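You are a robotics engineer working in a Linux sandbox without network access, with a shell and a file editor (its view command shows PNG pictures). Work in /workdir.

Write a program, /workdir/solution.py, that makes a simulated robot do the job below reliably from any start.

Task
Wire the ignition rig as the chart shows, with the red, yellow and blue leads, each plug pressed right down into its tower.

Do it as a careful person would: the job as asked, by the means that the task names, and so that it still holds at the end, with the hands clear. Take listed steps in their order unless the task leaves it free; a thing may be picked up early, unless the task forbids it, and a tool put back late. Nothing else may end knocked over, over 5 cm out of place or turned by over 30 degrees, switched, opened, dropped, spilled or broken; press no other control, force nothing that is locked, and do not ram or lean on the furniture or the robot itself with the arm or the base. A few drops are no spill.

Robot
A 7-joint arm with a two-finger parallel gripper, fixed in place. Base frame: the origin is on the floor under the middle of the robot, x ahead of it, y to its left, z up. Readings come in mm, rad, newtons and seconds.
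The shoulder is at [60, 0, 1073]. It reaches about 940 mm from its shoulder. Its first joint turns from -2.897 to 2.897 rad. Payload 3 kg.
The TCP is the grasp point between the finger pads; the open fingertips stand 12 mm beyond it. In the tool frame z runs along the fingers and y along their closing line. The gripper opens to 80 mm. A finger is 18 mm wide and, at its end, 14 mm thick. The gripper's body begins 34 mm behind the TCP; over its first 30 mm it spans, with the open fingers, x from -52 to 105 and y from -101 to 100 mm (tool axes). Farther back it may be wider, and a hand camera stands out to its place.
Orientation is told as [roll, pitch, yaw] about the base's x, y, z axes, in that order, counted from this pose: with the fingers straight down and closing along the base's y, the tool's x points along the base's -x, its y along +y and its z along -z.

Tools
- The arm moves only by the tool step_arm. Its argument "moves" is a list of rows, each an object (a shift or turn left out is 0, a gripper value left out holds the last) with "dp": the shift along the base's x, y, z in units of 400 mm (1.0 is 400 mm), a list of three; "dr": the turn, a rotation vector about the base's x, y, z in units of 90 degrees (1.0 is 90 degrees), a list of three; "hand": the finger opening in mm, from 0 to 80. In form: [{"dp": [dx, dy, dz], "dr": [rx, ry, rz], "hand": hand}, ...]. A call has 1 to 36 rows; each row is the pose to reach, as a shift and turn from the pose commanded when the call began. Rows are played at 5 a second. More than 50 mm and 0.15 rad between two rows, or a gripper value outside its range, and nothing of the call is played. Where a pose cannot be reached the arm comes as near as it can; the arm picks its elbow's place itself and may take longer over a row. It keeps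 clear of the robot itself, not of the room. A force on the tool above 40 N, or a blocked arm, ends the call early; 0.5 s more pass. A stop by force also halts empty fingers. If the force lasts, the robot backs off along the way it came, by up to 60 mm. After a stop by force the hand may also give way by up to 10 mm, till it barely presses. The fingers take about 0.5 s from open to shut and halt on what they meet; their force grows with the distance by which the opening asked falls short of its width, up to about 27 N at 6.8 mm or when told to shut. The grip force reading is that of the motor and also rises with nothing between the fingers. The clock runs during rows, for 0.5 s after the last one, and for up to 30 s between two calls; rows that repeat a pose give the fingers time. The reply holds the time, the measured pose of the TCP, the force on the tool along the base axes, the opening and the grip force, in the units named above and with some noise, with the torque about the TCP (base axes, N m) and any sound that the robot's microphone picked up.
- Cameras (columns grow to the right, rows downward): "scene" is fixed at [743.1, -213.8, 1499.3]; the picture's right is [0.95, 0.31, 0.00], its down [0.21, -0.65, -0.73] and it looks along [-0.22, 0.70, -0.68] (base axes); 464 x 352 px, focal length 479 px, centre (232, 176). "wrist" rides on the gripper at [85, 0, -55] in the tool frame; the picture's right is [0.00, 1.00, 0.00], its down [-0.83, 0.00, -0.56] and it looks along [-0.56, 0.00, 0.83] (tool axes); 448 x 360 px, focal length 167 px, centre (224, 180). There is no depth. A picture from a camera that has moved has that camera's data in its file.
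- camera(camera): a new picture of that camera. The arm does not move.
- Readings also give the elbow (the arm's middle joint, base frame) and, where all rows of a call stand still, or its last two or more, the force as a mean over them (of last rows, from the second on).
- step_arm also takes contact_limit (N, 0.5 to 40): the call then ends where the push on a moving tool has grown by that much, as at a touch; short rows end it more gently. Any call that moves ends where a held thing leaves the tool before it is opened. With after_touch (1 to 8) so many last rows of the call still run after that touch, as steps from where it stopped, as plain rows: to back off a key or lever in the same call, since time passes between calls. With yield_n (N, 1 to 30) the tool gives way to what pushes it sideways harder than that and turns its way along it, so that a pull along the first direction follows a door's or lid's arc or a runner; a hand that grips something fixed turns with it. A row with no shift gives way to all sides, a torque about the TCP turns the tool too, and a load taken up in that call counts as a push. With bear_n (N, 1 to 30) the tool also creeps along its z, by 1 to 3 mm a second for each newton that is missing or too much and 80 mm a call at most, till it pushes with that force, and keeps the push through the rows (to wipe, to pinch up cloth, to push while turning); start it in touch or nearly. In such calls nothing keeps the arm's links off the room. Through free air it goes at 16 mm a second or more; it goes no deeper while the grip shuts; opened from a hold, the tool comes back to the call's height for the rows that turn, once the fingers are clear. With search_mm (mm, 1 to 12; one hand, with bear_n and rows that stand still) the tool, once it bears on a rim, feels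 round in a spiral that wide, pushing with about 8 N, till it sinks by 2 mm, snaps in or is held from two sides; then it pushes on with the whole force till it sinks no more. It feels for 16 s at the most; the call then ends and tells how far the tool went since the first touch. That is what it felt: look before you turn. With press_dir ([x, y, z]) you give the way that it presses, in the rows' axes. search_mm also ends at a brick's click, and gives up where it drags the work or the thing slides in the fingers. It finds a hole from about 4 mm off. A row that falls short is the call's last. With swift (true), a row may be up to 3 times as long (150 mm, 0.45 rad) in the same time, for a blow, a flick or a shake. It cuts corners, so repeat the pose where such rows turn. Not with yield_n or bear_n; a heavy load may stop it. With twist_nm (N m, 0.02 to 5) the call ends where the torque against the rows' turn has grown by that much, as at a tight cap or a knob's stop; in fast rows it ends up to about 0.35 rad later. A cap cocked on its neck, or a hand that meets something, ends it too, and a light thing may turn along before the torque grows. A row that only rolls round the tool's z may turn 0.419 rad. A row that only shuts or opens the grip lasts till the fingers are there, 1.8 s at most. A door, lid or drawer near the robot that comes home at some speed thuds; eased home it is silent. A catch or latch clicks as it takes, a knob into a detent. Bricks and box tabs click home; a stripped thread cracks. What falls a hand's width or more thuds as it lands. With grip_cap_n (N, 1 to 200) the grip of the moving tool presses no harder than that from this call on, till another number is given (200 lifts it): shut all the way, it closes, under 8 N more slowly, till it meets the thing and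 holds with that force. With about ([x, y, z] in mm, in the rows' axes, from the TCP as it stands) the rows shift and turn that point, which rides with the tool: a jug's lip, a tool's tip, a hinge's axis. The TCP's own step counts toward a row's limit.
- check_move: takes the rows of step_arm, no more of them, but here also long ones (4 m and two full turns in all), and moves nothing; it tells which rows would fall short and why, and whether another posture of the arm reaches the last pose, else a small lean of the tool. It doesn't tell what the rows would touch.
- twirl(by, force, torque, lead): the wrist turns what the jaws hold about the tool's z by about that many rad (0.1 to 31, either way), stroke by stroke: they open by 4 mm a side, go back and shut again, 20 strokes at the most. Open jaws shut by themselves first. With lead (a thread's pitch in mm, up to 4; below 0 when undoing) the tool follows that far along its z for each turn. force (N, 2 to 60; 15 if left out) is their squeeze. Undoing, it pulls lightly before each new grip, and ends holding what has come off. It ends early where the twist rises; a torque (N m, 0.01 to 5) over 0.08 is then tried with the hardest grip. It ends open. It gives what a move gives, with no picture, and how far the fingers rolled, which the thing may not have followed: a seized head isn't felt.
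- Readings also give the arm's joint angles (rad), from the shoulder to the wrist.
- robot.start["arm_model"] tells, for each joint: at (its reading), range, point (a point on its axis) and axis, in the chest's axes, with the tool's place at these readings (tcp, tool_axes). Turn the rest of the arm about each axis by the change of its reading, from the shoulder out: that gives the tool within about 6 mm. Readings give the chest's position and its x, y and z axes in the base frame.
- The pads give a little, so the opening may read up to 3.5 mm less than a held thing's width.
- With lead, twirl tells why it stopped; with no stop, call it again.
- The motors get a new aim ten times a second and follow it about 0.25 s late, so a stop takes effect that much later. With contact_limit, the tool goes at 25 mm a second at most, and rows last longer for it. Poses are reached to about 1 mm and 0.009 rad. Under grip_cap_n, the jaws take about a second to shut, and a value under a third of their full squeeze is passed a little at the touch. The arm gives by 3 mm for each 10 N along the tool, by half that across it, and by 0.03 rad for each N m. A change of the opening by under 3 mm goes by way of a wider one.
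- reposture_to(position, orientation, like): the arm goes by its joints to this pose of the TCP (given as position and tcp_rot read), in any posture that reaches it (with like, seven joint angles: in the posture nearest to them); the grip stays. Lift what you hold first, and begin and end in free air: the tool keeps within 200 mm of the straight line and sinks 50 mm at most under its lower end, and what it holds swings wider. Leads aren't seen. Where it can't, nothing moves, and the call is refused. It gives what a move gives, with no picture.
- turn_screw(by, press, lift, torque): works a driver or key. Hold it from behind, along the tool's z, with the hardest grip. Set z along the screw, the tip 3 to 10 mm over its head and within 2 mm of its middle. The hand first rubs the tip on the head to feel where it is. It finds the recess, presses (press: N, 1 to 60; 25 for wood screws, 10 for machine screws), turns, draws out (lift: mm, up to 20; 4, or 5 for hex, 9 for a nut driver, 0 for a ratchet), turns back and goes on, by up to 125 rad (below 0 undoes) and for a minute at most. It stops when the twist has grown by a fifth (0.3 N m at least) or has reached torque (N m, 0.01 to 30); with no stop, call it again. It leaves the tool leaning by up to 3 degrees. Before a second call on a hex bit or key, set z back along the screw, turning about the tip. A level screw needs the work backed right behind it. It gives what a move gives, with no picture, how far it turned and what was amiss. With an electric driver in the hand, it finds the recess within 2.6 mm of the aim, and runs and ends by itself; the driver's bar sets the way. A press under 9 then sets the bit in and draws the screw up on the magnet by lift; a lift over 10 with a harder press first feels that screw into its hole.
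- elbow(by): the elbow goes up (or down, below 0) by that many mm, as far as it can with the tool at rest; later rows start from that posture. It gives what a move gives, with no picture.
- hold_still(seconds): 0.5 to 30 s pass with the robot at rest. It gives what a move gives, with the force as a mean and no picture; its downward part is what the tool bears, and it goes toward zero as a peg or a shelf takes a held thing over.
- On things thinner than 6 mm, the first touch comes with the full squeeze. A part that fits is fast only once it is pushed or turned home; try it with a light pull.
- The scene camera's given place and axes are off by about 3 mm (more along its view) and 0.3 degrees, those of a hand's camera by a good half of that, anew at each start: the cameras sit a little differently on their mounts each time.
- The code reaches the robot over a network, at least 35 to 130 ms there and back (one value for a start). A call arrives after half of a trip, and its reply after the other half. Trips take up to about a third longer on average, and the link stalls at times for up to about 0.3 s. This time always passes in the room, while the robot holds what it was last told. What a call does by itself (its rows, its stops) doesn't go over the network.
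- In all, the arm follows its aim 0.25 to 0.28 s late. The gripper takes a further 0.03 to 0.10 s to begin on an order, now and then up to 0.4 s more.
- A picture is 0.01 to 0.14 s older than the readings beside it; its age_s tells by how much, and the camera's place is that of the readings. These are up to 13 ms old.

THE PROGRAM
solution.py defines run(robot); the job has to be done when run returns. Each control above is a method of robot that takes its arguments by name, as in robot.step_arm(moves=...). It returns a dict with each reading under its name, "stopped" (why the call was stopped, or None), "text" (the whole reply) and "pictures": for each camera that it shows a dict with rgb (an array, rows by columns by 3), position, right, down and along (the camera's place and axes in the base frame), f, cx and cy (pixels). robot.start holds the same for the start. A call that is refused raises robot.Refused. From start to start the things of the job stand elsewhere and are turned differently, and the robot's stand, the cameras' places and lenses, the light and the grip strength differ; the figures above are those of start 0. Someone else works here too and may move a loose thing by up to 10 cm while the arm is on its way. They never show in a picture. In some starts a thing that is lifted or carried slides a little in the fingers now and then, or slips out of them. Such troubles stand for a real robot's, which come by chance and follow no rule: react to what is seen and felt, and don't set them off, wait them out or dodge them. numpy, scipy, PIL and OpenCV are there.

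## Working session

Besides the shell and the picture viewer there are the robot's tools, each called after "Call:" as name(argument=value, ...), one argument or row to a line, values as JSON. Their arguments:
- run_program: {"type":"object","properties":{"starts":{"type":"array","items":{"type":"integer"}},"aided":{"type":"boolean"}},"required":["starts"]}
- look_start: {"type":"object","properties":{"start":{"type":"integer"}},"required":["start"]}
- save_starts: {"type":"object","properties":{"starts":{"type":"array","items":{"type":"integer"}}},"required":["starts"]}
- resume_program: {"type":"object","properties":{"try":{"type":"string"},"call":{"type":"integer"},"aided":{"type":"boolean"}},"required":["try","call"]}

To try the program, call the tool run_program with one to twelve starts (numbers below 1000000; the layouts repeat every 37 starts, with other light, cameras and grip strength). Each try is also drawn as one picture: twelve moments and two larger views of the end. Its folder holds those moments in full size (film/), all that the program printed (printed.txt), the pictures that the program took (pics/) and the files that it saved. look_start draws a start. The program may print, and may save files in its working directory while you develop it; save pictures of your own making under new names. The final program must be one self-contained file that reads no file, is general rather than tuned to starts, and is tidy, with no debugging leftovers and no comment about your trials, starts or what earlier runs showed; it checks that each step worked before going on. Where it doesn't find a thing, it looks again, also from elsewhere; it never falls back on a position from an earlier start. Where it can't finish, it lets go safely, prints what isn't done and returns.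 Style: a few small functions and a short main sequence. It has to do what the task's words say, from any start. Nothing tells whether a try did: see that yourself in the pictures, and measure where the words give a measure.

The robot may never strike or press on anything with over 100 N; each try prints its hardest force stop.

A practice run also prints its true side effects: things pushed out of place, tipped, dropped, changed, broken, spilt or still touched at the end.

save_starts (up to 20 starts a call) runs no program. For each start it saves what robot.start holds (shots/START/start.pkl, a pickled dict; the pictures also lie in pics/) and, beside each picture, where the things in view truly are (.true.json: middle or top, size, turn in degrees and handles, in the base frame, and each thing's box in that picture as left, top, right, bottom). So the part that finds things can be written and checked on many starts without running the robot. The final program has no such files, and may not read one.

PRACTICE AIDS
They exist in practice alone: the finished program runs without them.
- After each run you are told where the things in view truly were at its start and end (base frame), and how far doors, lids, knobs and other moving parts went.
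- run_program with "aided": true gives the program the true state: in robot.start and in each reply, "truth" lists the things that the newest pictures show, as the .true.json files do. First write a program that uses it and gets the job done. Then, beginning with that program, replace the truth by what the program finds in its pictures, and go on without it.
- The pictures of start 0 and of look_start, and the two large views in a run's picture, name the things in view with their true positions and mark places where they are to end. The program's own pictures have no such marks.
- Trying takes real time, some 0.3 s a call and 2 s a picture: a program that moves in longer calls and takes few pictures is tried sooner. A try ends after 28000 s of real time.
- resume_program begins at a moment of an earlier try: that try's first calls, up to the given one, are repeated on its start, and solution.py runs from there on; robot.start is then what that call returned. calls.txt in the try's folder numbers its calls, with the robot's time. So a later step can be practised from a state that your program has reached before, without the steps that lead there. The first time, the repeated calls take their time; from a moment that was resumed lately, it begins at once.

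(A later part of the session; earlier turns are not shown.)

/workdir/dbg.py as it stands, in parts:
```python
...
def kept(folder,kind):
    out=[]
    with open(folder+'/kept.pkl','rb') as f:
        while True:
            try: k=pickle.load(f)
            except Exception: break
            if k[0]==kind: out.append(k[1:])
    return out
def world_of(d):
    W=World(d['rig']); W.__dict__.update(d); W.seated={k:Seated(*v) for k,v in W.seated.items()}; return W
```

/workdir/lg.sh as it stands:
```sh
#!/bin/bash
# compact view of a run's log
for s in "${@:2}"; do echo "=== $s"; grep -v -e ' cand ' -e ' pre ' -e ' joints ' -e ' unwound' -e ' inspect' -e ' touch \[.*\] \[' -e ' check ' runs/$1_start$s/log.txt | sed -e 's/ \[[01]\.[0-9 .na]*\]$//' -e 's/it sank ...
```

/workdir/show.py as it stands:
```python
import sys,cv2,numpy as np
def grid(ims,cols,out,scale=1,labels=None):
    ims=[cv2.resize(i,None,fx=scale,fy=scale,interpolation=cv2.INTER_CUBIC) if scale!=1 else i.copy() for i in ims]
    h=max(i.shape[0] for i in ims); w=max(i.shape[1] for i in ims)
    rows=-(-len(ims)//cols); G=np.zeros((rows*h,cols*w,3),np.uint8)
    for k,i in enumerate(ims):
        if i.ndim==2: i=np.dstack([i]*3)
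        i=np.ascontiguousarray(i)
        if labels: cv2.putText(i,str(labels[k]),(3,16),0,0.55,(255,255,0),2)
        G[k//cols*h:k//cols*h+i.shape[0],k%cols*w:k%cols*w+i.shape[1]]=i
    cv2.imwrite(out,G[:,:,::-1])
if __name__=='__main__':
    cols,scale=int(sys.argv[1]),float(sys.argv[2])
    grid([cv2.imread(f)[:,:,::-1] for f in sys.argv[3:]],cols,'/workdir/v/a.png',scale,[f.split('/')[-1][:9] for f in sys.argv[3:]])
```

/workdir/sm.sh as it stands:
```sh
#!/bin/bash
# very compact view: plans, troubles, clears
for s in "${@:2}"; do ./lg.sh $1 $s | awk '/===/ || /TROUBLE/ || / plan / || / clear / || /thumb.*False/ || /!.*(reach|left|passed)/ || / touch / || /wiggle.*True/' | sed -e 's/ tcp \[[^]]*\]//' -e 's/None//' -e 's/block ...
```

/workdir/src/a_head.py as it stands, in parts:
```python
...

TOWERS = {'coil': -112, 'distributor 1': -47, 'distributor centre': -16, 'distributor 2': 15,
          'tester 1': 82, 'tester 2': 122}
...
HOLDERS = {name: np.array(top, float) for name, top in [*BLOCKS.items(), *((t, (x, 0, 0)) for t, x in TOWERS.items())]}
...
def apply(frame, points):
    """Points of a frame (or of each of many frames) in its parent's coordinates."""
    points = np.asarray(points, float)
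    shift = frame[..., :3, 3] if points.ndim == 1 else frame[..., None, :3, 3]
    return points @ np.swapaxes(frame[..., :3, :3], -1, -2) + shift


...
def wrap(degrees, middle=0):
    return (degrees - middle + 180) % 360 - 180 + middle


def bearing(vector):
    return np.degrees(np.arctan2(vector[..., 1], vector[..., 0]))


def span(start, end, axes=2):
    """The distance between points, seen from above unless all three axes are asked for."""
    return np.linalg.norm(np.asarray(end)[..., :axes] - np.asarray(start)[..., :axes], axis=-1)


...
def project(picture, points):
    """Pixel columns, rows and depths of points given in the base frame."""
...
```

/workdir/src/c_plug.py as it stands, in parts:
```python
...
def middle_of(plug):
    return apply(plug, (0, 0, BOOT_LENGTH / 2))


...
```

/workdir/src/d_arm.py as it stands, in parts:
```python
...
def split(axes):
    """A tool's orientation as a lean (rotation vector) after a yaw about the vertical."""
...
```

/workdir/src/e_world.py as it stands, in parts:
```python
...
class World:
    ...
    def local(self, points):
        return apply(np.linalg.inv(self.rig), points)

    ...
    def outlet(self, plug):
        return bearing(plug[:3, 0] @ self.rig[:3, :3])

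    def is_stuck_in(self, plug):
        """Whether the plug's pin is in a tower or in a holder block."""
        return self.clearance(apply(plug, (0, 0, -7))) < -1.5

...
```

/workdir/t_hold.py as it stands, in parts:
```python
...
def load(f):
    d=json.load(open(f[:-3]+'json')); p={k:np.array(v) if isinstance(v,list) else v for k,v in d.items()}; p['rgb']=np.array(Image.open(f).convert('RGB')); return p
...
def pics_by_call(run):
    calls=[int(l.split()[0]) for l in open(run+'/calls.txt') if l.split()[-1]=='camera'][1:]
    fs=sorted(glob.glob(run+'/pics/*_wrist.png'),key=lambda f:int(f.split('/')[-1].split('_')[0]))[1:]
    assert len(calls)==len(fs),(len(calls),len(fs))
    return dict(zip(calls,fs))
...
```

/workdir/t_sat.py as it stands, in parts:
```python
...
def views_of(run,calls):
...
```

```bash
cd /workdir; ./sm.sh 015 0 7 10 6 | head -150; cat pv.py; cat t_why.py; cat t_clear.py; cat dbg.py lib.py | head -80
```

```text
=== 0
49 !! R lead can not be taken
78 !! R lead can not be taken
107 !! R lead can not be taken
136 !! R lead can not be taken
166 !! R lead can not be taken
195 !! R lead can not be taken
224 !! R lead can not be taken
253 !! R lead can not be taken
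282 !! R lead can not be taken
312 !! R lead can not be taken
341 !! R lead can not be taken
370 !! R lead can not be taken
399 !! R lead can not be taken
429 !! R lead can not be taken
458 !! R lead can not be taken
482 Y ->d1 1.2 [-159 -133 -69] spin -180 lean 15 pl 14 o -80 turn -69
533 Y ->t1 0.5 [ 77 -91 -65] spin 0 lean 15 pl 20 o -110 turn 0
584 B ->b290 10.5 [258 50 -75] spin -180 lean 60 pl 32 o 70 turn 3
638 B ->d2 17.1 [144 105 -89] spin 0 lean 60 pl 18 o -90 turn 37
689 B ->t2 3.5 [295 9 -65] spin -180 lean 0 pl 7 o -120 turn -67
744 !! R lead can not be taken
785 !! R lead can not be taken
827 !! R lead can not be taken
868 !! R lead can not be taken
909 !! R lead can not be taken
951 !! R lead can not be taken
992 !! R lead can not be taken
1033 !! R lead can not be taken
1075 !! R lead can not be taken
1116 !! R lead can not be taken
1157 !! R lead can not be taken
1199 !! R lead can not be taken
1240 !! R lead can not be taken
=== 7
43 R ->b-214 19.1 [-379 -52 -90] spin -180 lean 0 pl 33 o 120 turn 138
86 R ->dcentre 2.8 [-309 45 -70] spin 0 lean 30 pl 36 o 100 turn -134
137 R ->coil 9.6 [-207 10 -69] spin -4 lean 45 pl 10 o 50 turn -141
145 !! plug did not come with the fingers
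181 R ->coil 1.6 [-215 10 -66] spin -180 lean 30 pl 31 o 60 turn 46
232 Y ->b75 10.0 [ 125 -109 -79] spin -3 lean 0 pl 53 o -70 turn 6
286 Y ->t1 27.6 [-186 -96 -84] spin -35 lean 45 pl 40 o -90 turn -2
306 thumb t1 False -4.3 [-0 -0 -0]
344 Y ->d1 10.9 [ -81 -238 -81] spin -175 lean 15 pl 41 o -30 turn 97
347 ! [' joint 6 at its end ; short by 2.0 mm and 0.052 rad)'] [ 1 0 -1]
347 !! arm fell short of the lead
383 Y ->d1 10.3 [ -81 -237 -81] spin 5 lean 15 pl 40 o -140 turn -13
434 Y ->t1 27.4 [ 77 -88 -64] spin -105 lean 45 pl 43 o -110 turn -107
439 touch [ 2.2 -1 -10.6]
441 !! fingers met something beside the lead
477 Y ->t1 35.3 [ 77 -89 -64] spin -105 lean 45 pl 42 o -100 turn -97
482 touch [-0.5 -1 -4.6]
484 !! fingers met something beside the lead
527 clear Y way [array([ 82., -128., -64]), array([-155., -150., -24]), array([-155., -150., -55])] turn 111
571 Y ->t1 33.4 [-151 -198 -91] spin -42 lean 90 pl 5 o -50 turn 102
579 !! plug did not come with the fingers
616 Y ->t1 48.9 [ -90 -213 -90] spin -44 lean 90 pl 20 o -50 turn 82
622 ! in row 1: the force on the tool passed its limit at 40 N (the readings are after the stop) [] [-1 0 0]
624 !! plug did not come with the fingers
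661 Y ->t1 32.3 [ -44 -179 -91] spin -78 lean 90 pl 3 o -10 turn 55
681 ! [' joint 5 at its end ; short by 6.0 mm and 0.122 rad)'] [-0 -0 -0]
682 ! [' joint 5 at its end ; short by 3.0 mm and 0.052 rad)'] [-0 -0 0]
=== 10
43 R ->b-214 4.5 [-230 101 -86] spin 0 lean 30 pl 34 o 60 turn -44
84 R ->b-214 HANG 35.1 [-215 12 -65] spin 0 lean 30 pl 27 o 140 turn 81
128 R ->dcentre 5.9 [-288 -86 -78] spin 0 lean 30 pl 31 o 100 turn 20
186 R ->coil 1.1 [-215 12 -65] spin -180 lean 15 pl 11 o 60 turn 207
237 Y ->d1 38.7 [ 100 -158 -79] spin -250 lean 90 pl 34 o 140 turn 154
297 Y ->t1 4.1 [ 14 -93 -79] spin -182 lean 45 pl 26 o 80 turn 190
371 clear B way [array([224., 76., -76]), array([250., -75., -36]), array([250., -75., -55])] turn -59
376 touch [ 3.6 2.8 -4.2]
378 !! fingers met something beside the lead
421 clear B way [array([209., 77., -86]), array([220., -75., -6]), array([220., -75., -55])] turn -18
470 !! B lead can not be taken
511 !! B lead can not be taken
553 !! B lead can not be taken
594 !! B lead can not be taken
637 clear B way [array([269., -20., -82]), array([250., -75., -12]), array([250., -75., -55])] turn -7
682 B ->t2 46.9 [302 -64 -92] spin 88 lean 75 pl 15 o -110 turn -273
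742 B t2->d2 19.6 [122 0 17] spin -180 lean 0 pl 1 o 40 turn 145
799 clear B way [array([101., 58., 15]), array([ -20., -150., 165]), array([ -20., -150., -55])] turn 155
857 B d2->b214 HANG 54.3 [15 0 18] spin -180 lean 0 pl 1 o -130 turn -86
862 touch [ 1 -1.1 -14.6]
864 !! fingers met something beside the lead
901 B ->t2 41.2 [ 42 -20 -2] spin 15 lean 90 pl 46 o -40 turn -297
909 !! plug did not come with the fingers
952 clear B way [array([ 39., -66., 36]), array([ -5., -150., 66]), array([ -5., -150., -55])] turn 106
1009 clear B way [array([ 36., -85., 38]), array([ -20., -150., 68]), array([ -20., -150., -55])] turn 74
1054 B d2->b214 HANG 61.7 [15 -0 18] spin -180 lean 30 pl 30 o -60 turn -8
1109 B ->d2 12.4 [ 40 -13 20] spin -180 lean 45 pl 58 o -20 turn -6
1117 !! plug did not come with the fingers
1154 B ->d2 11.0 [46 -4 19] spin -180 lean 0 pl 46 o 40 turn 84
1157 !! plug is not where it was seen
1193 B ->d2 14.0 [44 -2 17] spin 10 lean 15 pl 48 o 30 turn 66
1197 !! plug is not where it was seen
=== 6
44 R ->dcentre 0.2 [-368 -28 -84] spin 0 lean 15 pl 16 o 100 turn 46
94 R ->coil 1.5 [-213 12 -66] spin -180 lean 30 pl 28 o 60 turn 62
145 Y ->t1 37.9 [-176 -133 -92] spin -84 lean 60 pl 30 o -110 turn 50
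205 Y t1->d1 18.3 [82 1 18] spin 0 lean 15 pl 17 o -140 turn -23
262 clear Y way [array([ 49., -32., 2]), array([-155., -150., 142]), array([-155., -150., -55])] turn -70
314 clear Y way [array([ -4., -211., -76]), array([-155., -150., -36]), array([-155., -150., -55])] turn -109
377 clear Y way [array([-140., -160., -77]), array([-155., -150., -27]), array([-155., -150., -55])] turn 36
440 clear Y way [array([-145., -159., -81]), array([-155., -150., -41]), array([-155., -150., -55])] turn 19
502 clear Y way [array([-122., -160., -59]), array([-155., -150., -9]), array([-155., -150., -55])] turn -33
553 clear Y way [array([-121., -140., -76]), array([-155., -150., -16]), array([-155., -150., -55])] turn -6
610 Y d1->b214 HANG 46.1 [-47 -1 18] spin 0 lean 15 pl 15 o -160 turn -1
666 Y ->d1 37.7 [ 196 -189 -91] spin 37 lean 90 pl 2 o -150 turn 79
753 Y d1->b-75 HANG 73.3 [-47 0 16] spin 0 lean 15 pl 13 o 50 turn -137
833 Y ->b75 HANG 46.8 [-77 -90 -64] spin 0 lean 15 pl 23 o 110 turn 54
888 Y ->t1 24.8 [ 243 -109 -80] spin -50 lean 45 pl 14 o -110 turn 158
940 Y t1->d1 2.1 [81 -1 17] spin 0 lean 0 pl 1 o -130 turn -20
991 Y ->t1 0.2 [ 73 -89 -64] spin 0 lean 15 pl 14 o -120 turn 125
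1043 B ->b290 9.7 [270 42 -69] spin -180 lean 15 pl 15 o -130 turn -22
1096 B ->d2 9.5 [234 45 -75] spin 15 lean 30 pl 11 o 130 turn 175
1149 B ->t2 0.2 [296 12 -65] spin 0 lean 15 pl 13 o 120 turn -18
# usage: pv.py RUN S:call S:call ...  -> wrist pictures at or just before those calls
from t_hold import *
ims=[]
for a in sys.argv[2:]:
    s,n=a.split(':'); P=pics_by_call(f'runs/{sys.argv[1]}_start{s}'); k=max(c for c in P if c<=int(n))
    im=np.array(Image.open(P[k]).convert('RGB')); cv2.putText(im,f'{s}:{k}',(5,350),0,.6,(0,255,0),2); ims.append(im)
G(ims,3,'v/a.png')
from dbg import *
import sys
def why(W,colour,plug,tower):
    L=np.linalg.inv(W.rig)@plug
    GR=good_grips((bearing(plug[2]) + 7.5) % 15 - 7.5 if abs(plug[2,2])<.7 else 0)[0]
    T=plug@GR; up=T[:,2,2]<-.45; st=strain(T)<1; f=W.room(T,finger_points(27))>.3; h=W.room(T,HAND_POINTS)>2
    g,tools,pc=picks(W,plug)
    lean=np.degrees(np.arccos(np.clip(-g[:,2,2],-1,1))).round()
    print(colour,middle_of(L).round(),'z',L[:3,2].round(2),'x',L[:3,0].round(2),'up',up.sum(),'st',(up&st).sum(),'f',(up&f).sum(),'h',(up&h).sum(),'fh',(up&f&h).sum(),'picks',len(g),'leans',np.unique(lean),'best',pc.min(initial=99).round(1))
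if __name__=='__main__':
  for s in (8,24,3,1,27,22,20,11,16):
    seen=set()
    for k,d,tr in kept(f'runs/{sys.argv[1]}_start{s}','state'):
        W=world_of(d['world'])
        for plug in d['loose']:
            key=tuple((middle_of(plug)/25).round())
            g,tools,pc=picks(W,plug)
            if (plug[2,2]<.6 or pc.min(initial=99)>10) and key not in seen:
                seen.add(key); print(s,k,end=' '); why(W,d['colour'],plug,WIRING[d['colour']][1])
from t_sat import *
import time
ims=[]
for s,n in ((8,386),(8,473),(24,165),(24,205),(3,323),(3,585),(1,226),(22,348)):
    run=f'runs/014_start{s}'
    k,d,tr=[x for x in kept(run,'state') if x[0]==n][0]; W=world_of(d['world']); c=d['colour']
    ends=[middle_of(p) for p in sorted(d['loose'],key=W.is_stuck_in)]+[middle_of(W.seated[t].plug) for t in WIRING[c] if t in W.seated]
    V=[View(p,W.rig,W.gains) for p in views_of(run,sorted(c for c in pics_by_call(run) if c<=k)[-4:])]
    W.trace_leads(V,ends[0],150)
    t=time.time(); P=cable_picks(W,c,ends[0]); S=list(straight_pieces(W.leads[c],ends[0]))
    print(s,n,[W.local(e).round() for e in ends],len(W.leads[c]),len(S),len(P),round(time.time()-t))
    for p in P[:1]:
        way=clearing_way(W,c,p,ends[0],ends[-1]); print('      ',[W.local(q[:3,3]).round() for q in [p]+way],round(p[2,2],2),round(wrist_yaw(way[-1])-wrist_yaw(p)),strain(np.array(way)).round(1))
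    p=V[1].picture; mid=ends[0]; im=crop(p,[],mid,130,330); u,v,dd=project(p,mid); h=130*p['f']/dd
    def dot(X,col,r):
        for a,b in zip(*project(p,np.array(X).reshape(-1,3))[:2]): cv2.circle(im,(int((a-u+h)*165/h),int((b-v+h)*165/h)),r,col,-1)
    dot(W.leads[c],(255,255,255),0); dot([m for m,a,l in S],(0,255,0),1); dot([q[:3,3] for q in P],(255,0,255),2); ims.append(im)
G(ims,4,'v/a.png')
from lib import *
import pickle
from show import grid as G
np.set_printoptions(precision=2,suppress=True,linewidth=200)
def cmp(plug,truth,col):
    c=apply(plug,(4.5,0,10)); T=[t for t in truth if t['name']==col+' plug']
    t=min(T,key=lambda t:np.linalg.norm(c-t['centre']))
    return (c-t['centre']).round(1), round(wrap(bearing(plug[:3,0])-t['yaw'])), round(np.degrees(np.arccos(plug[2,2]))-t['tilt']), t['tilt']
def crop(pic,plugs,mid,half=45,size=200,mask=None):
    u,v,d=project(pic,np.asarray(mid,float)); h=half*pic['f']/d; s=size/(2*h)
    M=np.array([[s,0,-(u-h)*s],[0,s,-(v-h)*s]])
    im=pic['rgb'] if mask is None else np.dstack([(np.clip(mask,0,1)*255).astype(np.uint8)]*3)
    im=cv2.warpAffine(im,M,(size,size),flags=cv2.INTER_CUBIC)
    for plug,colr in zip(plugs,[(0,255,0),(255,0,255),(0,255,255)]):
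        for a,b in (((0,0,-14),(0,0,34)),((0,0,26),(22,0,26))):
            q=np.stack(project(pic,apply(plug,[a,b]))[:2],1)@M[:,:2].T+M[:,2]
            cv2.line(im,tuple(q[0].round().astype(int)),tuple(q[1].round().astype(int)),colr,1,cv2.LINE_AA)
        q=np.stack(project(pic,apply(plug,ring(8,16)))[:2],1)@M[:,:2].T+M[:,2]
        cv2.polylines(im,[q.round().astype(np.int32)],True,colr,1,cv2.LINE_AA)
    return im
import glob
def kept(folder,kind):
    out=[]
    with open(folder+'/kept.pkl','rb') as f:
        while True:
            try: k=pickle.load(f)
            except Exception: break
            if k[0]==kind: out.append(k[1:])
    return out
def world_of(d):
    W=World(d['rig']); W.__dict__.update(d); W.seated={k:Seated(*v) for k,v in W.seated.items()}; return W
import glob
_src=''.join(open(f).read() for f in sorted(glob.glob('/workdir/src/[a-h]_*.py')))
exec(compile(_src,'all','exec'))
note=lambda *a:None
keep=lambda *a:None
_s=open('/workdir/src/x_debug.py').read(); exec(_s[_s.index('def describe'):_s.index('def finish')])
```

View /workdir/runs/015_start0/film.png

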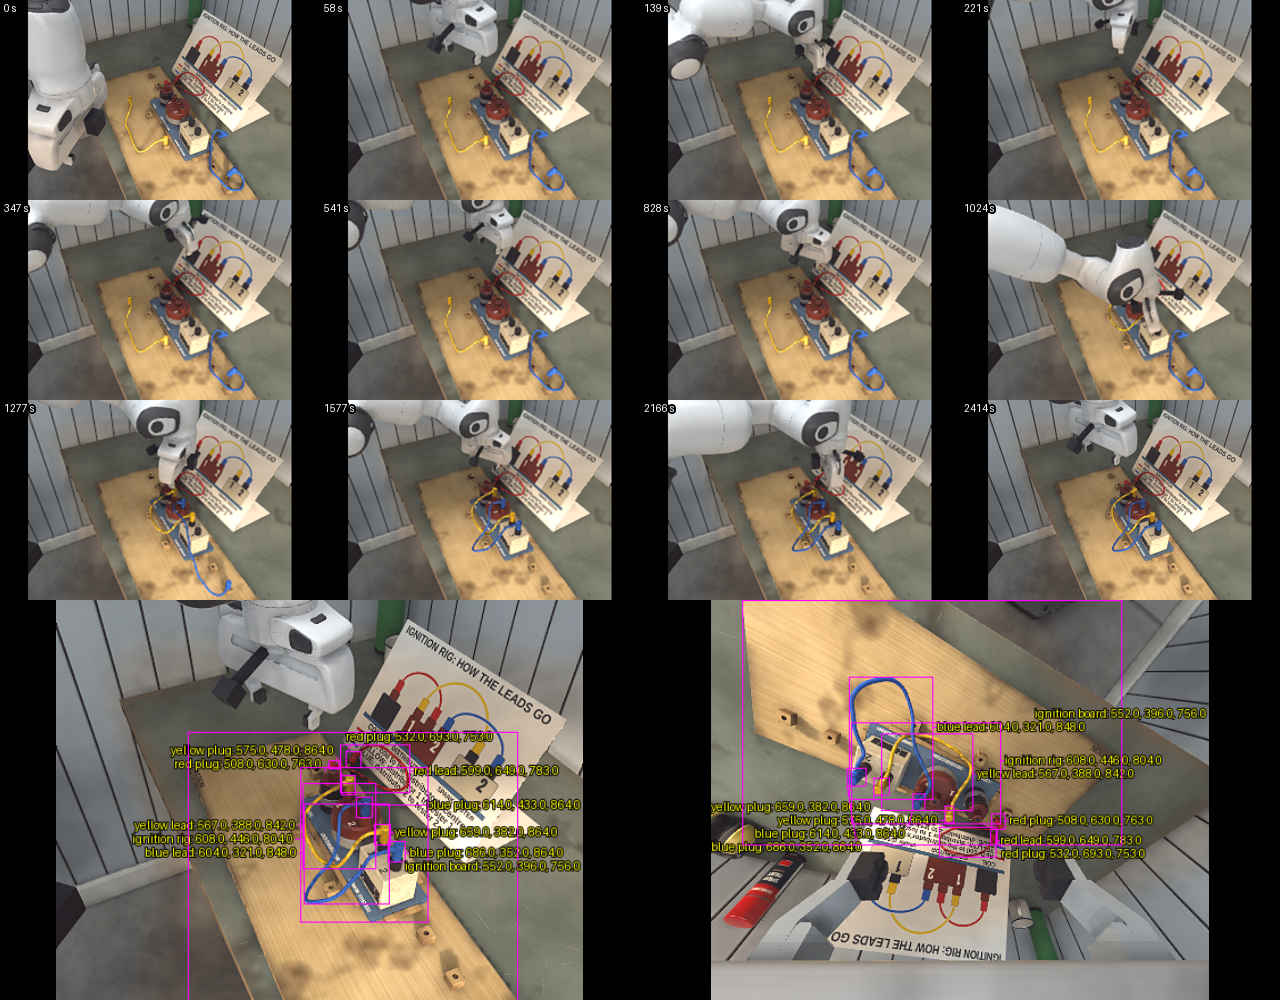

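```bash
cd /workdir; ./lg.sh 015 0 | head -30; grep cand runs/015_start0/log.txt | head -6; python3 pv.py 015 0:28 0:31 0:36 0:41 0:44 0:48; cat t_hold.py t_sat.py | head -50
```

```text
=== 0
19 rig [607.7 446.5 855 311.3] [-3 -0.5 2 ] 0.86 0.71
34 options [] 42 2
49 TROUBLE the red lead can not be taken
63 options [] 42 2
78 TROUBLE the red lead can not be taken
92 options [] 44 2
107 TROUBLE the red lead can not be taken
121 options [] 42 2
136 TROUBLE the red lead can not be taken
151 options [] 46 2
166 TROUBLE the red lead can not be taken
180 options [] 50 2
195 TROUBLE the red lead can not be taken
209 options [] 52 2
224 TROUBLE the red lead can not be taken
238 options [] 49 2
253 TROUBLE the red lead can not be taken
267 options [] 50 2
282 TROUBLE the red lead can not be taken
297 options [] 60 2
312 TROUBLE the red lead can not be taken
326 options [] 58 2
341 TROUBLE the red lead can not be taken
355 options [] 59 2
370 TROUBLE the red lead can not be taken
384 options [] 50 2
399 TROUBLE the red lead can not be taken
414 options [] 64 2
429 TROUBLE the red lead can not be taken
34 cand red at [-235.  105. -101.] out 21 axis 124 err [-0.8 -0.6  1.2] yaw+6 tilt 81/76 [0.95 1.   1.01 1.04] 7.4
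34 cand red at [-205.   46.  -91.] out 70 axis 157 err [-0.6  0.8  0.6] yaw-2 tilt 77/73 [0.94 1.   1.   1.  ] 7.0
63 cand red at [-204.   46.  -91.] out 68 axis 157 err [-0.4  0.8  1. ] yaw-5 tilt 82/73 [0.92 1.   1.03 0.99] 7.3
63 cand red at [-235.  105. -101.] out 27 axis 126 err [-0.4 -0.4  0.7] yaw+12 tilt 84/76 [0.96 0.99 1.02 1.03] 7.1
92 cand red at [-205.   46.  -91.] out 69 axis 157 err [-0.5  1.   0.7] yaw-4 tilt 81/73 [0.96 1.   1.01 1.03] 7.8
92 cand red at [-235.  105. -101.] out 22 axis 125 err [-0.5 -0.3  1.2] yaw+7 tilt 80/76 [1.01 0.96 1.02 1.04] 7.3
from dbg import *
import json,re,sys
from PIL import Image
def load(f):
    d=json.load(open(f[:-3]+'json')); p={k:np.array(v) if isinstance(v,list) else v for k,v in d.items()}; p['rgb']=np.array(Image.open(f).convert('RGB')); return p
def campose(p): 
    A=np.array([p['right'],p['down'],p['along']]).T; return pose(p['position'],Rotation.from_matrix(A).as_matrix())
def pics_by_call(run):
    calls=[int(l.split()[0]) for l in open(run+'/calls.txt') if l.split()[-1]=='camera'][1:]
    fs=sorted(glob.glob(run+'/pics/*_wrist.png'),key=lambda f:int(f.split('/')[-1].split('_')[0]))[1:]
    assert len(calls)==len(fs),(len(calls),len(fs))
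    return dict(zip(calls,fs))
def nums(s): return [float(x) for x in re.findall(r'-?\d+\.?\d*',s)]
def cases(run):
    s=int(run.split('start')[1]); st=pickle.load(open(f'shots/{s}/start.pkl','rb'))
    T0=pose(st['position'],Rotation.from_euler('xyz',st['tcp_rot']).as_matrix()@DOWN); mount=np.linalg.inv(T0)@campose(st['pictures']['wrist'])
    P=pics_by_call(run); W=world_of(kept(run,'state')[0][1]['world'])
    for l in open(run+'/log.txt'):
        w=l.split()
        if w[1]=='rig': shift=np.array(nums(l)[5:8])
        if w[1]=='hold':
            p=load(P[int(w[0])]); tool=campose(p)@np.linalg.inv(mount); col=w[2]
            at=np.array(nums(l[l.index('at'):l.index('out')])); out=nums(l[l.index('out'):l.index('axis')])[0]; err=np.array(nums(l[l.index('err'):l.index('yaw')]))
            yaw=nums(l[l.index('yaw'):l.index('tilt')])[0]; tt=nums(l[l.index('tilt'):])
            holder=min(HOLDERS,key=lambda h:np.linalg.norm(HOLDERS[h][:2]-at[:2]))
            plug=lift(22)@W.socket(holder,out)
            p=shifted(dict(p,tool=tool,opening=tt[-1]),shift)
            yield dict(run=run,n=int(w[0]),p=p,plug=plug,col=col,err=err,yaw=yaw,tilt=tt[1],W=W,holder=holder,at=at)
if __name__=='__main__':
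    C=[c for r in sorted(glob.glob('runs/014_*')) for c in cases(r)]
    pickle.dump([{k:(v if k!='W' else dict(rig=v.rig,gains=v.gains)) for k,v in c.items()} for c in C],open('holds.pkl','wb'))
    bad=[c for c in C if c['tilt']>=7 or np.linalg.norm(c['err'])>3.5]
    print(len(C),[(c['run'][-7:],c['n'],c['holder'],c['err'],c['yaw'],c['tilt']) for c in bad])
    ims=[crop(c['p'],[c['plug']],middle_of(c['plug'])-(0,0,8),45,220) for c in bad+C[:18-len(bad)]]
    G(ims,6,'v/a.png')
from t_hold import *
def views_of(run,calls):
    s=int(run.split('start')[1]); st=pickle.load(open(f'shots/{s}/start.pkl','rb'))
    T0=pose(st['position'],Rotation.from_euler('xyz',st['tcp_rot']).as_matrix()@DOWN); mount=np.linalg.inv(T0)@campose(st['pictures']['wrist'])
    P=pics_by_call(run)
    shift=[np.array(nums(l)[5:8]) for l in open(run+'/log.txt') if l.split()[1]=='rig'][0]
    out=[]
    for c in calls:
        p=load(P[max(k for k in P if k<=c)]); out.append(shifted(dict(p,tool=campose(p)@np.linalg.inv(mount),opening=80),shift))
    return out
if __name__=='__main__':
  ims=[]
  for run in sorted(glob.glob('runs/014_*')):
    W=world_of(kept(run,'state')[0][1]['world']); R=dict(mar=[],ste=[],wood=[],bench=[],red=[],blue=[])
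    pics=views_of(run,(4,7,10,13,16,19,25,28,31,34))
```

View /workdir/v/a.png

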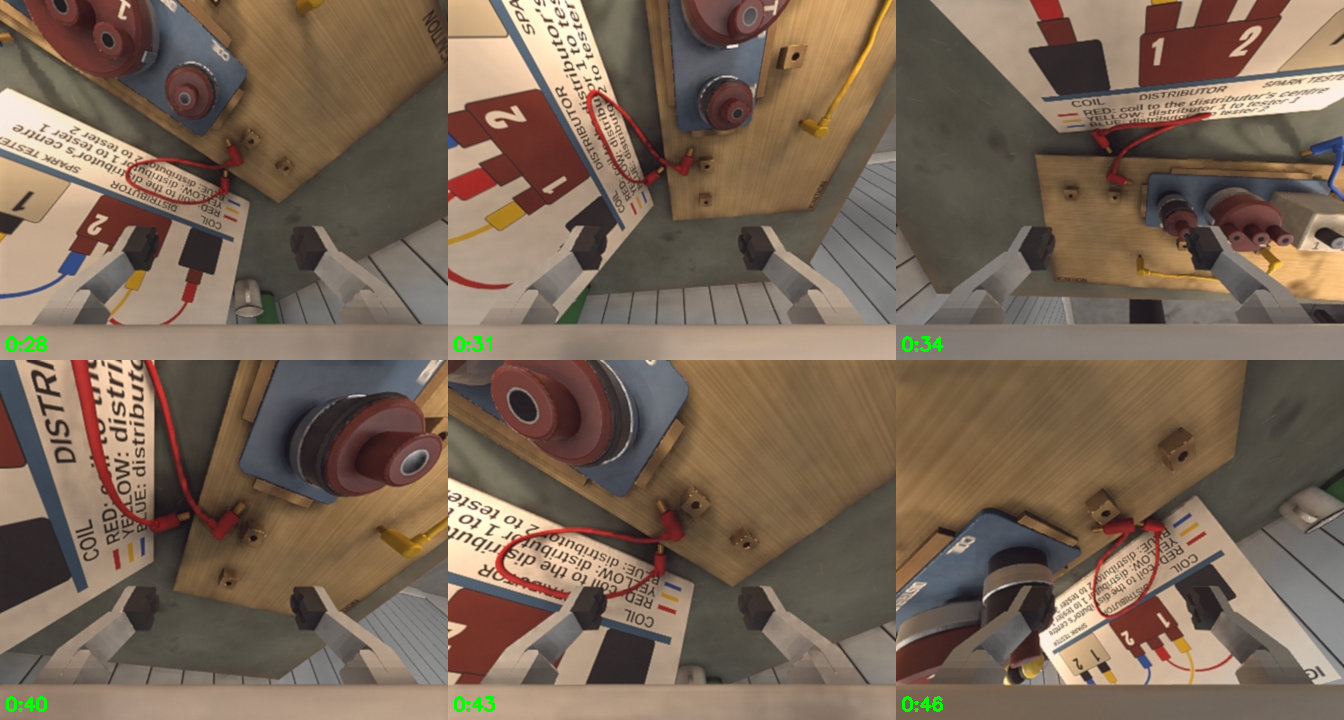

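```bash
cd /workdir; cat > t_out.py <<'E'
# outcome of each plan with a steep grip: t_out.py minlean RUN...
import sys,glob,re
for r in sys.argv[2:]:
  for run in sorted(glob.glob(f'runs/{r}_start*')):
    L=open(run+'/log.txt').read().splitlines()
    for i,l in enumerate(L):
        w=l.split()
        if w[1]!='plan': continue
        lean=int(w[w.index('lean')+1]); spin=int(w[w.index('spin')+1])
        if lean<int(sys.argv[1]) and abs((spin+90)%180-90)<35: continue
        out=[]
        for m in L[i+1:]:
            v=m.split()
            if v[1] in('joints','options'): break
            m=re.sub(r'\s+',' ',m).replace('[ ','[')
            if v[1]=='shut': out.append('w'+v[2])
            if v[1]=='hold': out.append(m[m.find('err'):m.rfind(' ')] if 'err' in m else '')
            if v[1]=='search': out.append('s'+m[m.index('['):m.index(']')+1])
            if v[1]=='wiggle': out.append(''.join(x[0] for x in re.findall('True|False',m)))
            if v[1]=='thumb': out.append('thumb '+re.findall('True|False',m)[0][0]+' '+m.split('True' if 'True' in m else 'False')[1].split()[0])
            if v[1]=='TROUBLE': out.append('!!'+' '.join(v[3:7]))
            if 'snap' in m: out.append('snap')
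        h=re.search(r'->(\w+ ?\S*) end',l).group(1).replace('distributor ','d').replace('tester ','t').replace('block ','b')
        tcp=re.search(r'tcp \[(.*?)\]',l).group(1).replace('.','').split()
        print(run[5:].replace('_start',':'),w[0],h,'z'+re.search(r'from \[(.*?)\]',l).group(1).split()[2][:-1],','.join(tcp),f'sp{spin} l{lean} pl{w[w.index("picklean")+1]}',' '.join(out))
E
python3 t_out.py 60 014 015 | cut -c1-170
```

```text
014:1 354 t1 z12 -0,-8,10 sp-90 l60 pl55 !!fingers met something beside
014:1 386 t1 z12 -0,-8,10 sp90 l60 pl56 w14.4 err [-0.1 -0.1 2.1] yaw+7 tilt 0/2 s[0.5 -0.5 3.6] snap thumb T -0.4
014:11 379 t2 z-82 -3,3,15 sp-225 l30 pl30 w16.0 err [1.3 1.2 0.4] yaw-1 tilt 0/3 snap s[1.2 -1.1 -0.5]
014:16 396 t2 z-93 9,-0,28 sp0 l75 pl26 w14.7 err [-0.3 -0.7 0.2] yaw-5 tilt 0/5 snap s[-0.8 0.5 -0.1]
014:20 82 dcentre z-80 -2,-8,10 sp77 l60 pl14 !!fingers met something beside
014:20 236 t1 z-65 -2,4,12 sp-240 l45 pl42 w18.3 !!plug did not come
014:20 269 t1 z-64 -2,4,10 sp-240 l45 pl43 !!fingers met something beside
014:20 302 t1 z-64 -3,3,15 sp-45 l30 pl25 w15.1 err [-0.3 -0.1 1.2] yaw+5 tilt 0/3 s[-0.4 1.8 4.1] snap thumb T -0.1
014:22 236 d1 z-78 -4,3,17 sp-36 l30 pl24 w15.2 err [-0.5 0.2 -0.2] yaw-2 tilt 0/3 s[0.2 -1.4 1.3] snap thumb T -0.3
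014:22 436 t2 z-88 -2,-8,10 sp78 l60 pl15 w14.9 err [0. -0. 0.3] yaw+3 tilt 0/1 s[0.2 -0.2 3. ] snap thumb T -0.6
014:24 351 dcentre z-92 8,-5,7 sp-30 l90 pl0 !!fingers met something beside
014:24 393 coil z-92 6,-4,7 sp-35 l90 pl0 w14.8 err [0.7 0.7 -1.6] yaw-10 tilt 0/3 s[-2. 1.8 1.3] snap thumb T -0.5
014:27 279 t2 z-83 -4,-8,7 sp-114 l90 pl28 !!fingers met something beside
014:3 276 t2 z-85 -3,-6,9 sp-114 l75 pl16 w14.6 err [-0.3 0.6 -0.9] yaw-2 tilt 0/5 s[2.3 2.3 3.2] snap thumb T 0.0
014:3 386 t2 z-90 -2,-7,9 sp-103 l75 pl8 !!plug is not where
014:3 415 t2 z-90 -2,-7,9 sp-104 l75 pl8 w15.0 err [0.7 0.1 0.4] yaw-1 tilt 0/1 s[1.3 -0.8 1.9] snap thumb T -0.1
015:0 584 b290 z-75 0,0,22 sp-180 l60 pl32 w15.1 err [-0.9 -0.8 0.8] yaw-2 tilt 0/2 s[1.6 -5.8 -0.3] FF
015:0 638 d2 z-89 3,0,28 sp0 l60 pl18 w14.5 err [-1.4 -1.7 0.4] yaw-3 tilt 0/2 snap s[0.5 0.8 -0.7]
015:10 237 d1 z-79 -3,8,7 sp-250 l90 pl34 w14.5 err [1. 0.4 -2.2] yaw-7 tilt 0/1 s[-1.1 0.6 0.7] FF snap thumb T -0.7
015:10 682 t2 z-92 0,9,9 sp88 l75 pl15 w14.5 err [0.2 0.3 1.3] yaw-3 tilt 0/1 s[0.6 1.2 2.7] FF snap thumb T -0.6
015:10 901 t2 z-2 9,2,7 sp15 l90 pl46 w0.0 !!plug did not come
015:12 128 coil z-86 3,-6,7 sp-66 l75 pl7 w14.7 err [-0.1 0.7 -0.7] yaw+2 tilt 0/5 s[-1.1 -0.9 5.7] FF thumb F -5.3
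015:12 523 t2 z-88 2,-8,10 sp-256 l60 pl14 w14.8 !!plug did not come
015:12 678 b290 z-88 -2,6,13 sp-247 l60 pl14 w14.7 err [-0.6 -0.6 -0.7] yaw+3 tilt 0/2 s[-2.9 -3.3 0.5] FF
015:12 732 t2 z-82 2,-8,10 sp-255 l60 pl13 w14.8 err [0.2 -0.7 -0.7] yaw-1 tilt 0/6 s[0.1 1.9 3.3] FF thumb F -4.7
015:13 479 d1 z-90 4,-8,7 sp-62 l90 pl5 w14.5 err [-1.1 -0.4 -0.6] yaw+6 tilt 0/1 s[1.3 -2.6 0.9] FF snap thumb T -0.7
015:13 603 t1 z-85 -6,1,16 sp-8 l60 pl47 w14.9 err [-5.8 1.1 -0.7] yaw+179 tilt 0/4 snap s[-1.6 0.2 -1.3]
015:13 656 b290 z-88 -4,7,14 sp-240 l60 pl14 w14.7 err [0.7 -1.1 -0. ] yaw-10 tilt 0/3 s[-4.4 3.3 -0.2] FF
015:14 44 b-214 z-78 -2,5,12 sp-249 l45 pl12 w15.2 err [-1.2 -0.2 -0.9] yaw+3 tilt 0/0 s[1. 0.5 1.9] FF
015:14 241 dcentre z-81 -3,-5,15 sp57 l45 pl16 w15.0 err [0.5 -3.8 1.9] yaw-2 tilt 0/1 snap s[-0.8 -3.9 0.6]
015:14 401 coil z-84 -3,9,5 sp-252 l90 pl36 w14.6 err [-0.5 0.2 -2. ] yaw-0 tilt 0/3 s[-0. 0.4 4.3] FF snap thumb T -0.4
015:14 562 t1 z-87 -0,6,11 sp-89 l60 pl13 w15.0 err [0.7 0. -0.1] yaw-0 tilt 0/1 s[-0.8 0.1 2. ] FF snap thumb T -0.2
015:19 198 t1 z-76 -1,-6,11 sp-101 l45 pl24 w14.5 err [-1.2 5.1 1.2] yaw-2 tilt 0/0 s[-0.4 5.7 1.7] TF !!plug did not go
015:19 365 t1 z-85 -2,-5,12 sp-114 l45 pl25 w14.5 err [-1. 3.2 0.7] yaw+2 tilt 0/6 s[-1.5 -2.3 2.3] FF snap thumb T -0.2
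015:19 633 t2 z-91 -1,8,10 sp-79 l60 pl24 w14.5 err [-0.6 -0.2 -1. ] yaw+1 tilt 0/1 s[0.6 1.4 5. ] FF snap thumb T -0.1
015:26 188 b75 z-87 9,0,28 sp1 l75 pl19 w14.5 err [-0.8 -0.1 -0.7] yaw+2 tilt 0/5 s[-1.3 -0.8 -1.6] FF
015:26 242 t1 z-81 -3,5,11 sp-58 l60 pl14 w14.5 err [2. -1.3 -1.4] yaw+1 tilt 1/2 s[-2.5 2.9 2.9] FF snap thumb T 0.3
015:3 397 t2 z-84 -3,-6,9 sp-113 l75 pl15 w14.8 err [3.5 -3.2 -0. ] yaw-30 tilt 0/2 s[-0.2 -3.1 2.3] FF snap thumb T -0.5
015:6 145 t1 z-92 -1,8,10 sp-84 l60 pl30 w15.0 err [-1. 0. -1.6] yaw+5 tilt 0/1 s[-0.9 -0.2 4.3] FF thumb T 1.3 snap
015:6 666 d1 z-91 7,5,7 sp37 l90 pl2 w14.9 err [-1.7 2.1 0.5] yaw+20 tilt 0/1 s[1.7 0.2 2.1] FF snap thumb T -0.0
015:6 888 t1 z-80 -4,5,15 sp-50 l45 pl14 w14.8 err [-0.1 -1.2 0.3] yaw+3 tilt 0/2 snap s[-1. -1. -0.6]
015:7 286 t1 z-84 -4,3,17 sp-35 l45 pl40 w17.2 err [-2.6 -4.1 -1.9] yaw+73 tilt 0/25 s[6.7 -1.1 -0.1] FF thumb F -4.3
015:7 434 t1 z-64 0,0,5 sp-105 l45 pl43 !!fingers met something beside
015:7 477 t1 z-64 -2,-6,11 sp-105 l45 pl42 !!fingers met something beside
015:7 571 t1 z-91 7,-6,5 sp-42 l90 pl5 w0.1 !!plug did not come
015:7 616 t1 z-90 6,-6,5 sp-44 l90 pl20 w12.5 !!plug did not come
015:7 661 t1 z-91 1,-7,7 sp-78 l90 pl3 w14.3 err [-3.5 -0.6 -2.2] yaw-25 tilt 0/0 s[0.6 -0.6 1.2] FF
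```

```bash
cd /workdir; grep -e options -e ' cand ' -e ' clear ' -e ' shut ' runs/015_start6/log.txt | awk '$1>205 && $1<700' | sed -e 's/  */ /g' -e 's/array//g' -e 's/\. / /g' -e 's/\.,/,/g'| cut -c1-150; python3 pv.py 015 6:240 6:292 6:352 6:415 6:478 6:535
```

```text
211 shut 15.6 [-0 -0.4 0.1]
246 cand yellow at [ 14 -84 -88.] out 46 axis 134 err [-1.4 0.1 1.4] yaw-1 tilt 95/94 [1.06 0.99 1.02 0.98] 7.1
246 options ['b75H:49', 'b214H:49', 'b-75H:52'] 43 1
262 clear yellow end [ 7 -82 -90.] way [([ 49, -32, 2.]), ([-155, -150, 142.]), ([-155, -150, -55.])] turn -70
267 shut 5.3 [-0.2 -0.2 -0.9]
298 cand yellow at [ -11 -232 -104.] out 91 axis 6 err [-0 -1.8 -2.8] yaw-11 tilt 69/76 [0.95 0.98 0.95 1.02] 5.7
298 options ['b214H:51', 'b-75H:51', 'b75H:52'] 44 1
314 clear yellow end [ -4 -236 -101.] way [([ -4, -211, -76.]), ([-155, -150, -36.]), ([-155, -150, -55.])] turn -109
319 shut 5.2 [-1.6 0.2 0.9]
361 cand yellow at [-181 -164 -73.] out 14 axis -32 err [-0.4 0.3 1.7] yaw+3 tilt 167/169 [0.94 0.95 0.93 0.95] 5.4
361 options ['b75H:52', 'b214H:52', 'b-75H:54'] 49 1
377 clear yellow end [-184 -166 -80.] way [([-140, -160, -77.]), ([-155, -150, -27.]), ([-155, -150, -55.])] turn 36
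382 shut 5.3 [ 1.3 -0.1 -1.3]
424 cand yellow at [-172 -166 -73.] out 17 axis -11 err [-1.5 0.4 1.5] yaw+1 tilt 164/164 [0.96 0.99 0.98 1 ] 5.7
424 options ['b-75H:50', 'b214H:50', 'b75H:50'] 46 1
440 clear yellow end [-175 -167 -81.] way [([-145, -159, -81.]), ([-155, -150, -41.]), ([-155, -150, -55.])] turn 19
445 shut 5.4 [-0.6 0.1 0 ]
486 cand yellow at [-179 -160 -73.] out 12 axis -27 err [-0.9 -0.2 1.8] yaw+2 tilt 162/163 [0.91 0.94 nan 1.04] 5.2
486 options ['b75H:56', 'b214H:57', 'b-75H:57'] 47 1
502 clear yellow end [-181 -162 -80.] way [([-122, -160, -59.]), ([-155, -150, -9.]), ([-155, -150, -55.])] turn -33
507 shut 5.0 [-0.7 -0.8 -0.7]
537 cand yellow at [-165 -146 -74.] out 12 axis 31 err [-0.9 -0.2 0.7] yaw+2 tilt 166/168 [0.91 0.92 0.96 0.96] 4.6
537 options ['b214H:55', 'b75H:55', 'b-75H:59'] 43 1
553 clear yellow end [-167 -146 -82.] way [([-121, -140, -76.]), ([-155, -150, -16.]), ([-155, -150, -55.])] turn -6
558 shut 5.3 [ 0.4 0.3 -0.6]
600 cand yellow at [-192 -150 -73.] out 11 axis -29 err [-0.5 0.1 2.2] yaw+3 tilt 171/173 [0.93 0.94 nan 0.94] 5.6
600 options ['b214H:46', 'b75H:47', 'b-75H:48'] 52 1
616 shut 15.5 [-0.3 -0.5 -0.2]
656 cand yellow at [ 189 -184 -86.] out 79 axis -13 err [-0.4 0.1 2 ] yaw+1 tilt 89/90 [0.92 0.99 1.01 0.93] 7.1
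656 cand yellow at [211 11 -70.] out -172 axis 80 err [-1 0.3 1.3] yaw+2 tilt 3/5 [0.96 0.96 0.99 0.97] 6.3
656 options ['d1:37', 'b214H:41', 't1:42', 'b75H:46', 'b-75H:48'] 55 2
672 shut 14.9 [-0.7 -1 -1.7]
```

View /workdir/v/a.png

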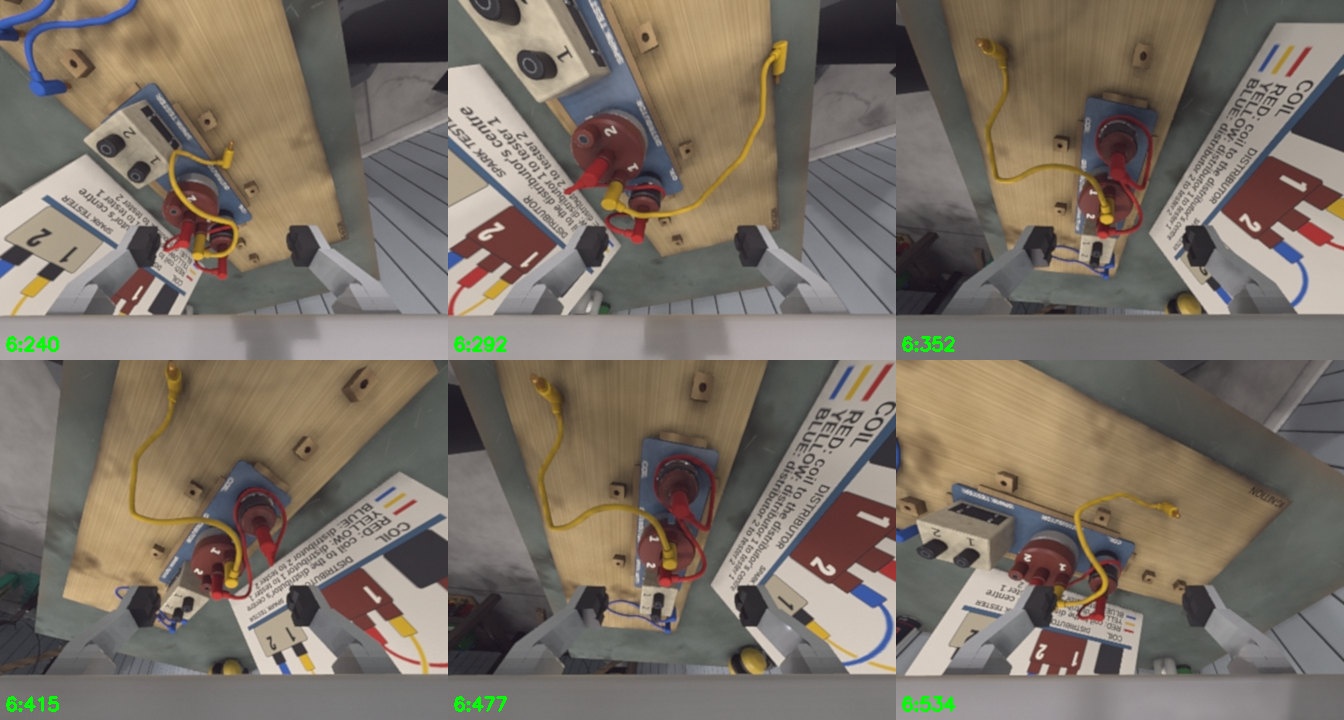

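```bash
cd /workdir; cat > t_spin.py <<'E'
from dbg import *
import re,sys
rows=[]
for run in sorted(glob.glob('runs/01[2-5]_start*')):
    try: S=kept(run,'state'); L=open(run+'/log.txt').read().splitlines()
    except Exception: continue
    for (k,d,_),(k2,d2,_) in zip(S,S[1:]):
        if d['colour']!=d2['colour']: continue
        try: W=world_of(d['world']); W2=world_of(d2['world'])
        except Exception: continue
        seg=[l for l in L if k<int(l.split()[0])<k2]
        P=[l for l in seg if l.split()[1]=='plan']
        if len(P)!=1 or any('TROUBLE' in l for l in seg) or 'HANG' in P[0]: continue
        l=P[0]; fr=np.array([float(x) for x in re.search(r'from \[(.*?)\]',l).group(1).split()]); turn_=float(l.split()[-1]); out=float(l.split()[-3])
        h=re.search(r'->(\w+ ?\S*?) end',l)
        if not h: continue
        goal=HOLDERS[h.group(1)]
        for p in d['loose']:
            m=W.local(middle_of(p))
            if p[2,2]>.95 and W.is_stuck_in(p) and span(m,fr)>30:
                q=[q for q in d2['loose'] if span(q[:3,3],p[:3,3])<8 and q[2,2]>.95]
                mv=[q for q in d['loose'] if q is not p]
                if q and mv:
                    sw=wrap(bearing(goal-m)-bearing(fr-m)); o=W.outlet(p); o2=W.outlet(q[0]); om=W.outlet(mv[0])
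                    tn=turn_+wrap(out-om-turn_)
                    rows.append((sw,tn,span(goal,m)-span(fr,m),wrap(o-bearing(fr-m)),wrap(o2-o),m[0]))
                    if abs(m[0])<100: print(run[5:],k,'at',m[0].round(),'o',round(o),'->',round(o2),'other',fr[:2],round(om),h.group(1)[::6],out,'swing',round(sw),'turn',round(tn))
R=np.array(rows); print(len(R)); A=np.c_[R[:,0],R[:,1],R[:,2]*np.sign(R[:,3])]; c=np.linalg.lstsq(A,R[:,4],rcond=None)[0]; print(c,R[:,4].std(),(A@c-R[:,4]).std())
E
python3 t_spin.py 2>&1 | tail -42 | cut -c1-140
```

```text
014_start1 188 at -74.0 o -86 -> -166 other [194. -31.] -79 db1 -140.0 swing 61 turn -61
014_start1 376 at -77.0 o -138 -> -73 other [-27. -12.] -24 t  0.0 swing -28 turn 24
014_start11 254 at 75.0 o -91 -> -82 other [-140. -146.] -54 db1 -30.0 swing -51 turn 24
014_start16 189 at 75.0 o -86 -> -38 other [-166. -141.] -95 db1 -30.0 swing -49 turn 65
014_start20 182 at -75.0 o -87 -> 164 other [123. -99.] -36 db1 -150.0 swing 75 turn -114
014_start22 226 at -74.0 o 91 -> 77 other [ 174. -116.] 20 db1 -120.0 swing 79 turn 220
014_start24 466 at -75.0 o -85 -> -77 other [ 146. -103.] 90 db1 -150.0 swing 76 turn 120
014_start27 155 at 75.0 o -90 -> -131 other [-108. -168.] 11 db1 -30.0 swing -59 turn -41
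014_start3 188 at 76.0 o 137 -> 73 other [-176. -111.] -77 db1 -40.0 swing -41 turn 37
014_start8 156 at -74.0 o -89 -> -60 other [ 115. -130.] 151 db1 -140.0 swing 85 turn 69
014_start9 150 at -74.0 o -88 -> -77 other [ 148. -156.] 88 db1 -160.0 swing 90 turn 112
015_start0 472 at 76.0 o -91 -> -107 other [-159. -133.] -11 db1 -80.0 swing -47 turn -69
015_start12 360 at 75.0 o -62 -> -57 other [-160.  -64.] -112 db1 -30.0 swing -30 turn 82
015_start13 179 at -74.0 o -86 -> -21 other [ 152. -103.] -4 db1 -150.0 swing 77 turn -146
015_start14 451 at -75.0 o -89 -> -166 other [ 169. -124.] -155 db1 -140.0 swing 80 turn 15
015_start19 355 at 73.0 o 104 -> 106 other [306. -23.] -29 t  -100.0 swing 69 turn -71
015_start24 177 at -75.0 o -87 -> -77 other [ 144. -111.] 85 db1 -140.0 swing 78 turn 135
015_start26 232 at 73.0 o -116 -> 92 other [-149. -122.] 174 t  -100.0 swing -104 turn 86
015_start3 283 at 75.0 o 137 -> 131 other [-177. -111.] -88 db1 -130.0 swing -41 turn -42
015_start6 878 at 75.0 o 111 -> 111 other [ 243. -109.] 107 t  -110.0 swing 92 turn 143
015_start7 276 at 75.0 o -62 -> 20 other [-186.  -96.] -40 t  -90.0 swing -96 turn -50
015_start7 373 at 77.0 o 20 -> -2 other [ -81. -237.] -145 db1 -140.0 swing -79 turn 5
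015_start8 179 at -75.0 o -89 -> -61 other [ 115. -130.] 151 db1 -140.0 swing 85 turn 69
63
[0.15 0.09 0.04] 71.55836420107488 68.37515607007056
```

```bash
cd /workdir; grep -h ' rig ' runs/01[2-5]_*/log.txt | awk '{print $(NF-1), $NF}' | sort | sed -n '1,4p;$p'; grep -h ' rig ' runs/01[2-5]_*/log.txt | awk '{print $NF}' | sort | head -3; cat > t_chart.py <<'E'
from t_sat import *
ims=[]
for run in sorted(glob.glob('runs/015_start*'))[:6]:
    W=world_of(kept(run,'state')[0][1]['world'])
    scene=load(sorted(glob.glob(run+'/pics/*_scene.png'))[-1]); P=sorted(pics_by_call(run))
    for p in [scene]+views_of(run,P[:2]):
        yy,xx=np.mgrid[297:0:-1,-210:210]; u,v,d=project(p,apply(W.chart,np.stack([xx,yy,0*xx],-1).reshape(-1,3)))
        im=cv2.remap(p['rgb'],u.reshape(xx.shape).astype(np.float32),v.reshape(xx.shape).astype(np.float32),cv2.INTER_LINEAR)
        ims.append(im)
G(ims[:12],3,'v/a.png')
E
python3 t_chart.py
```

```text
0.74 0.65
0.77 0.71
0.77 0.72
0.77 0.73
0.91 0.66
0.58
0.62
0.63
```

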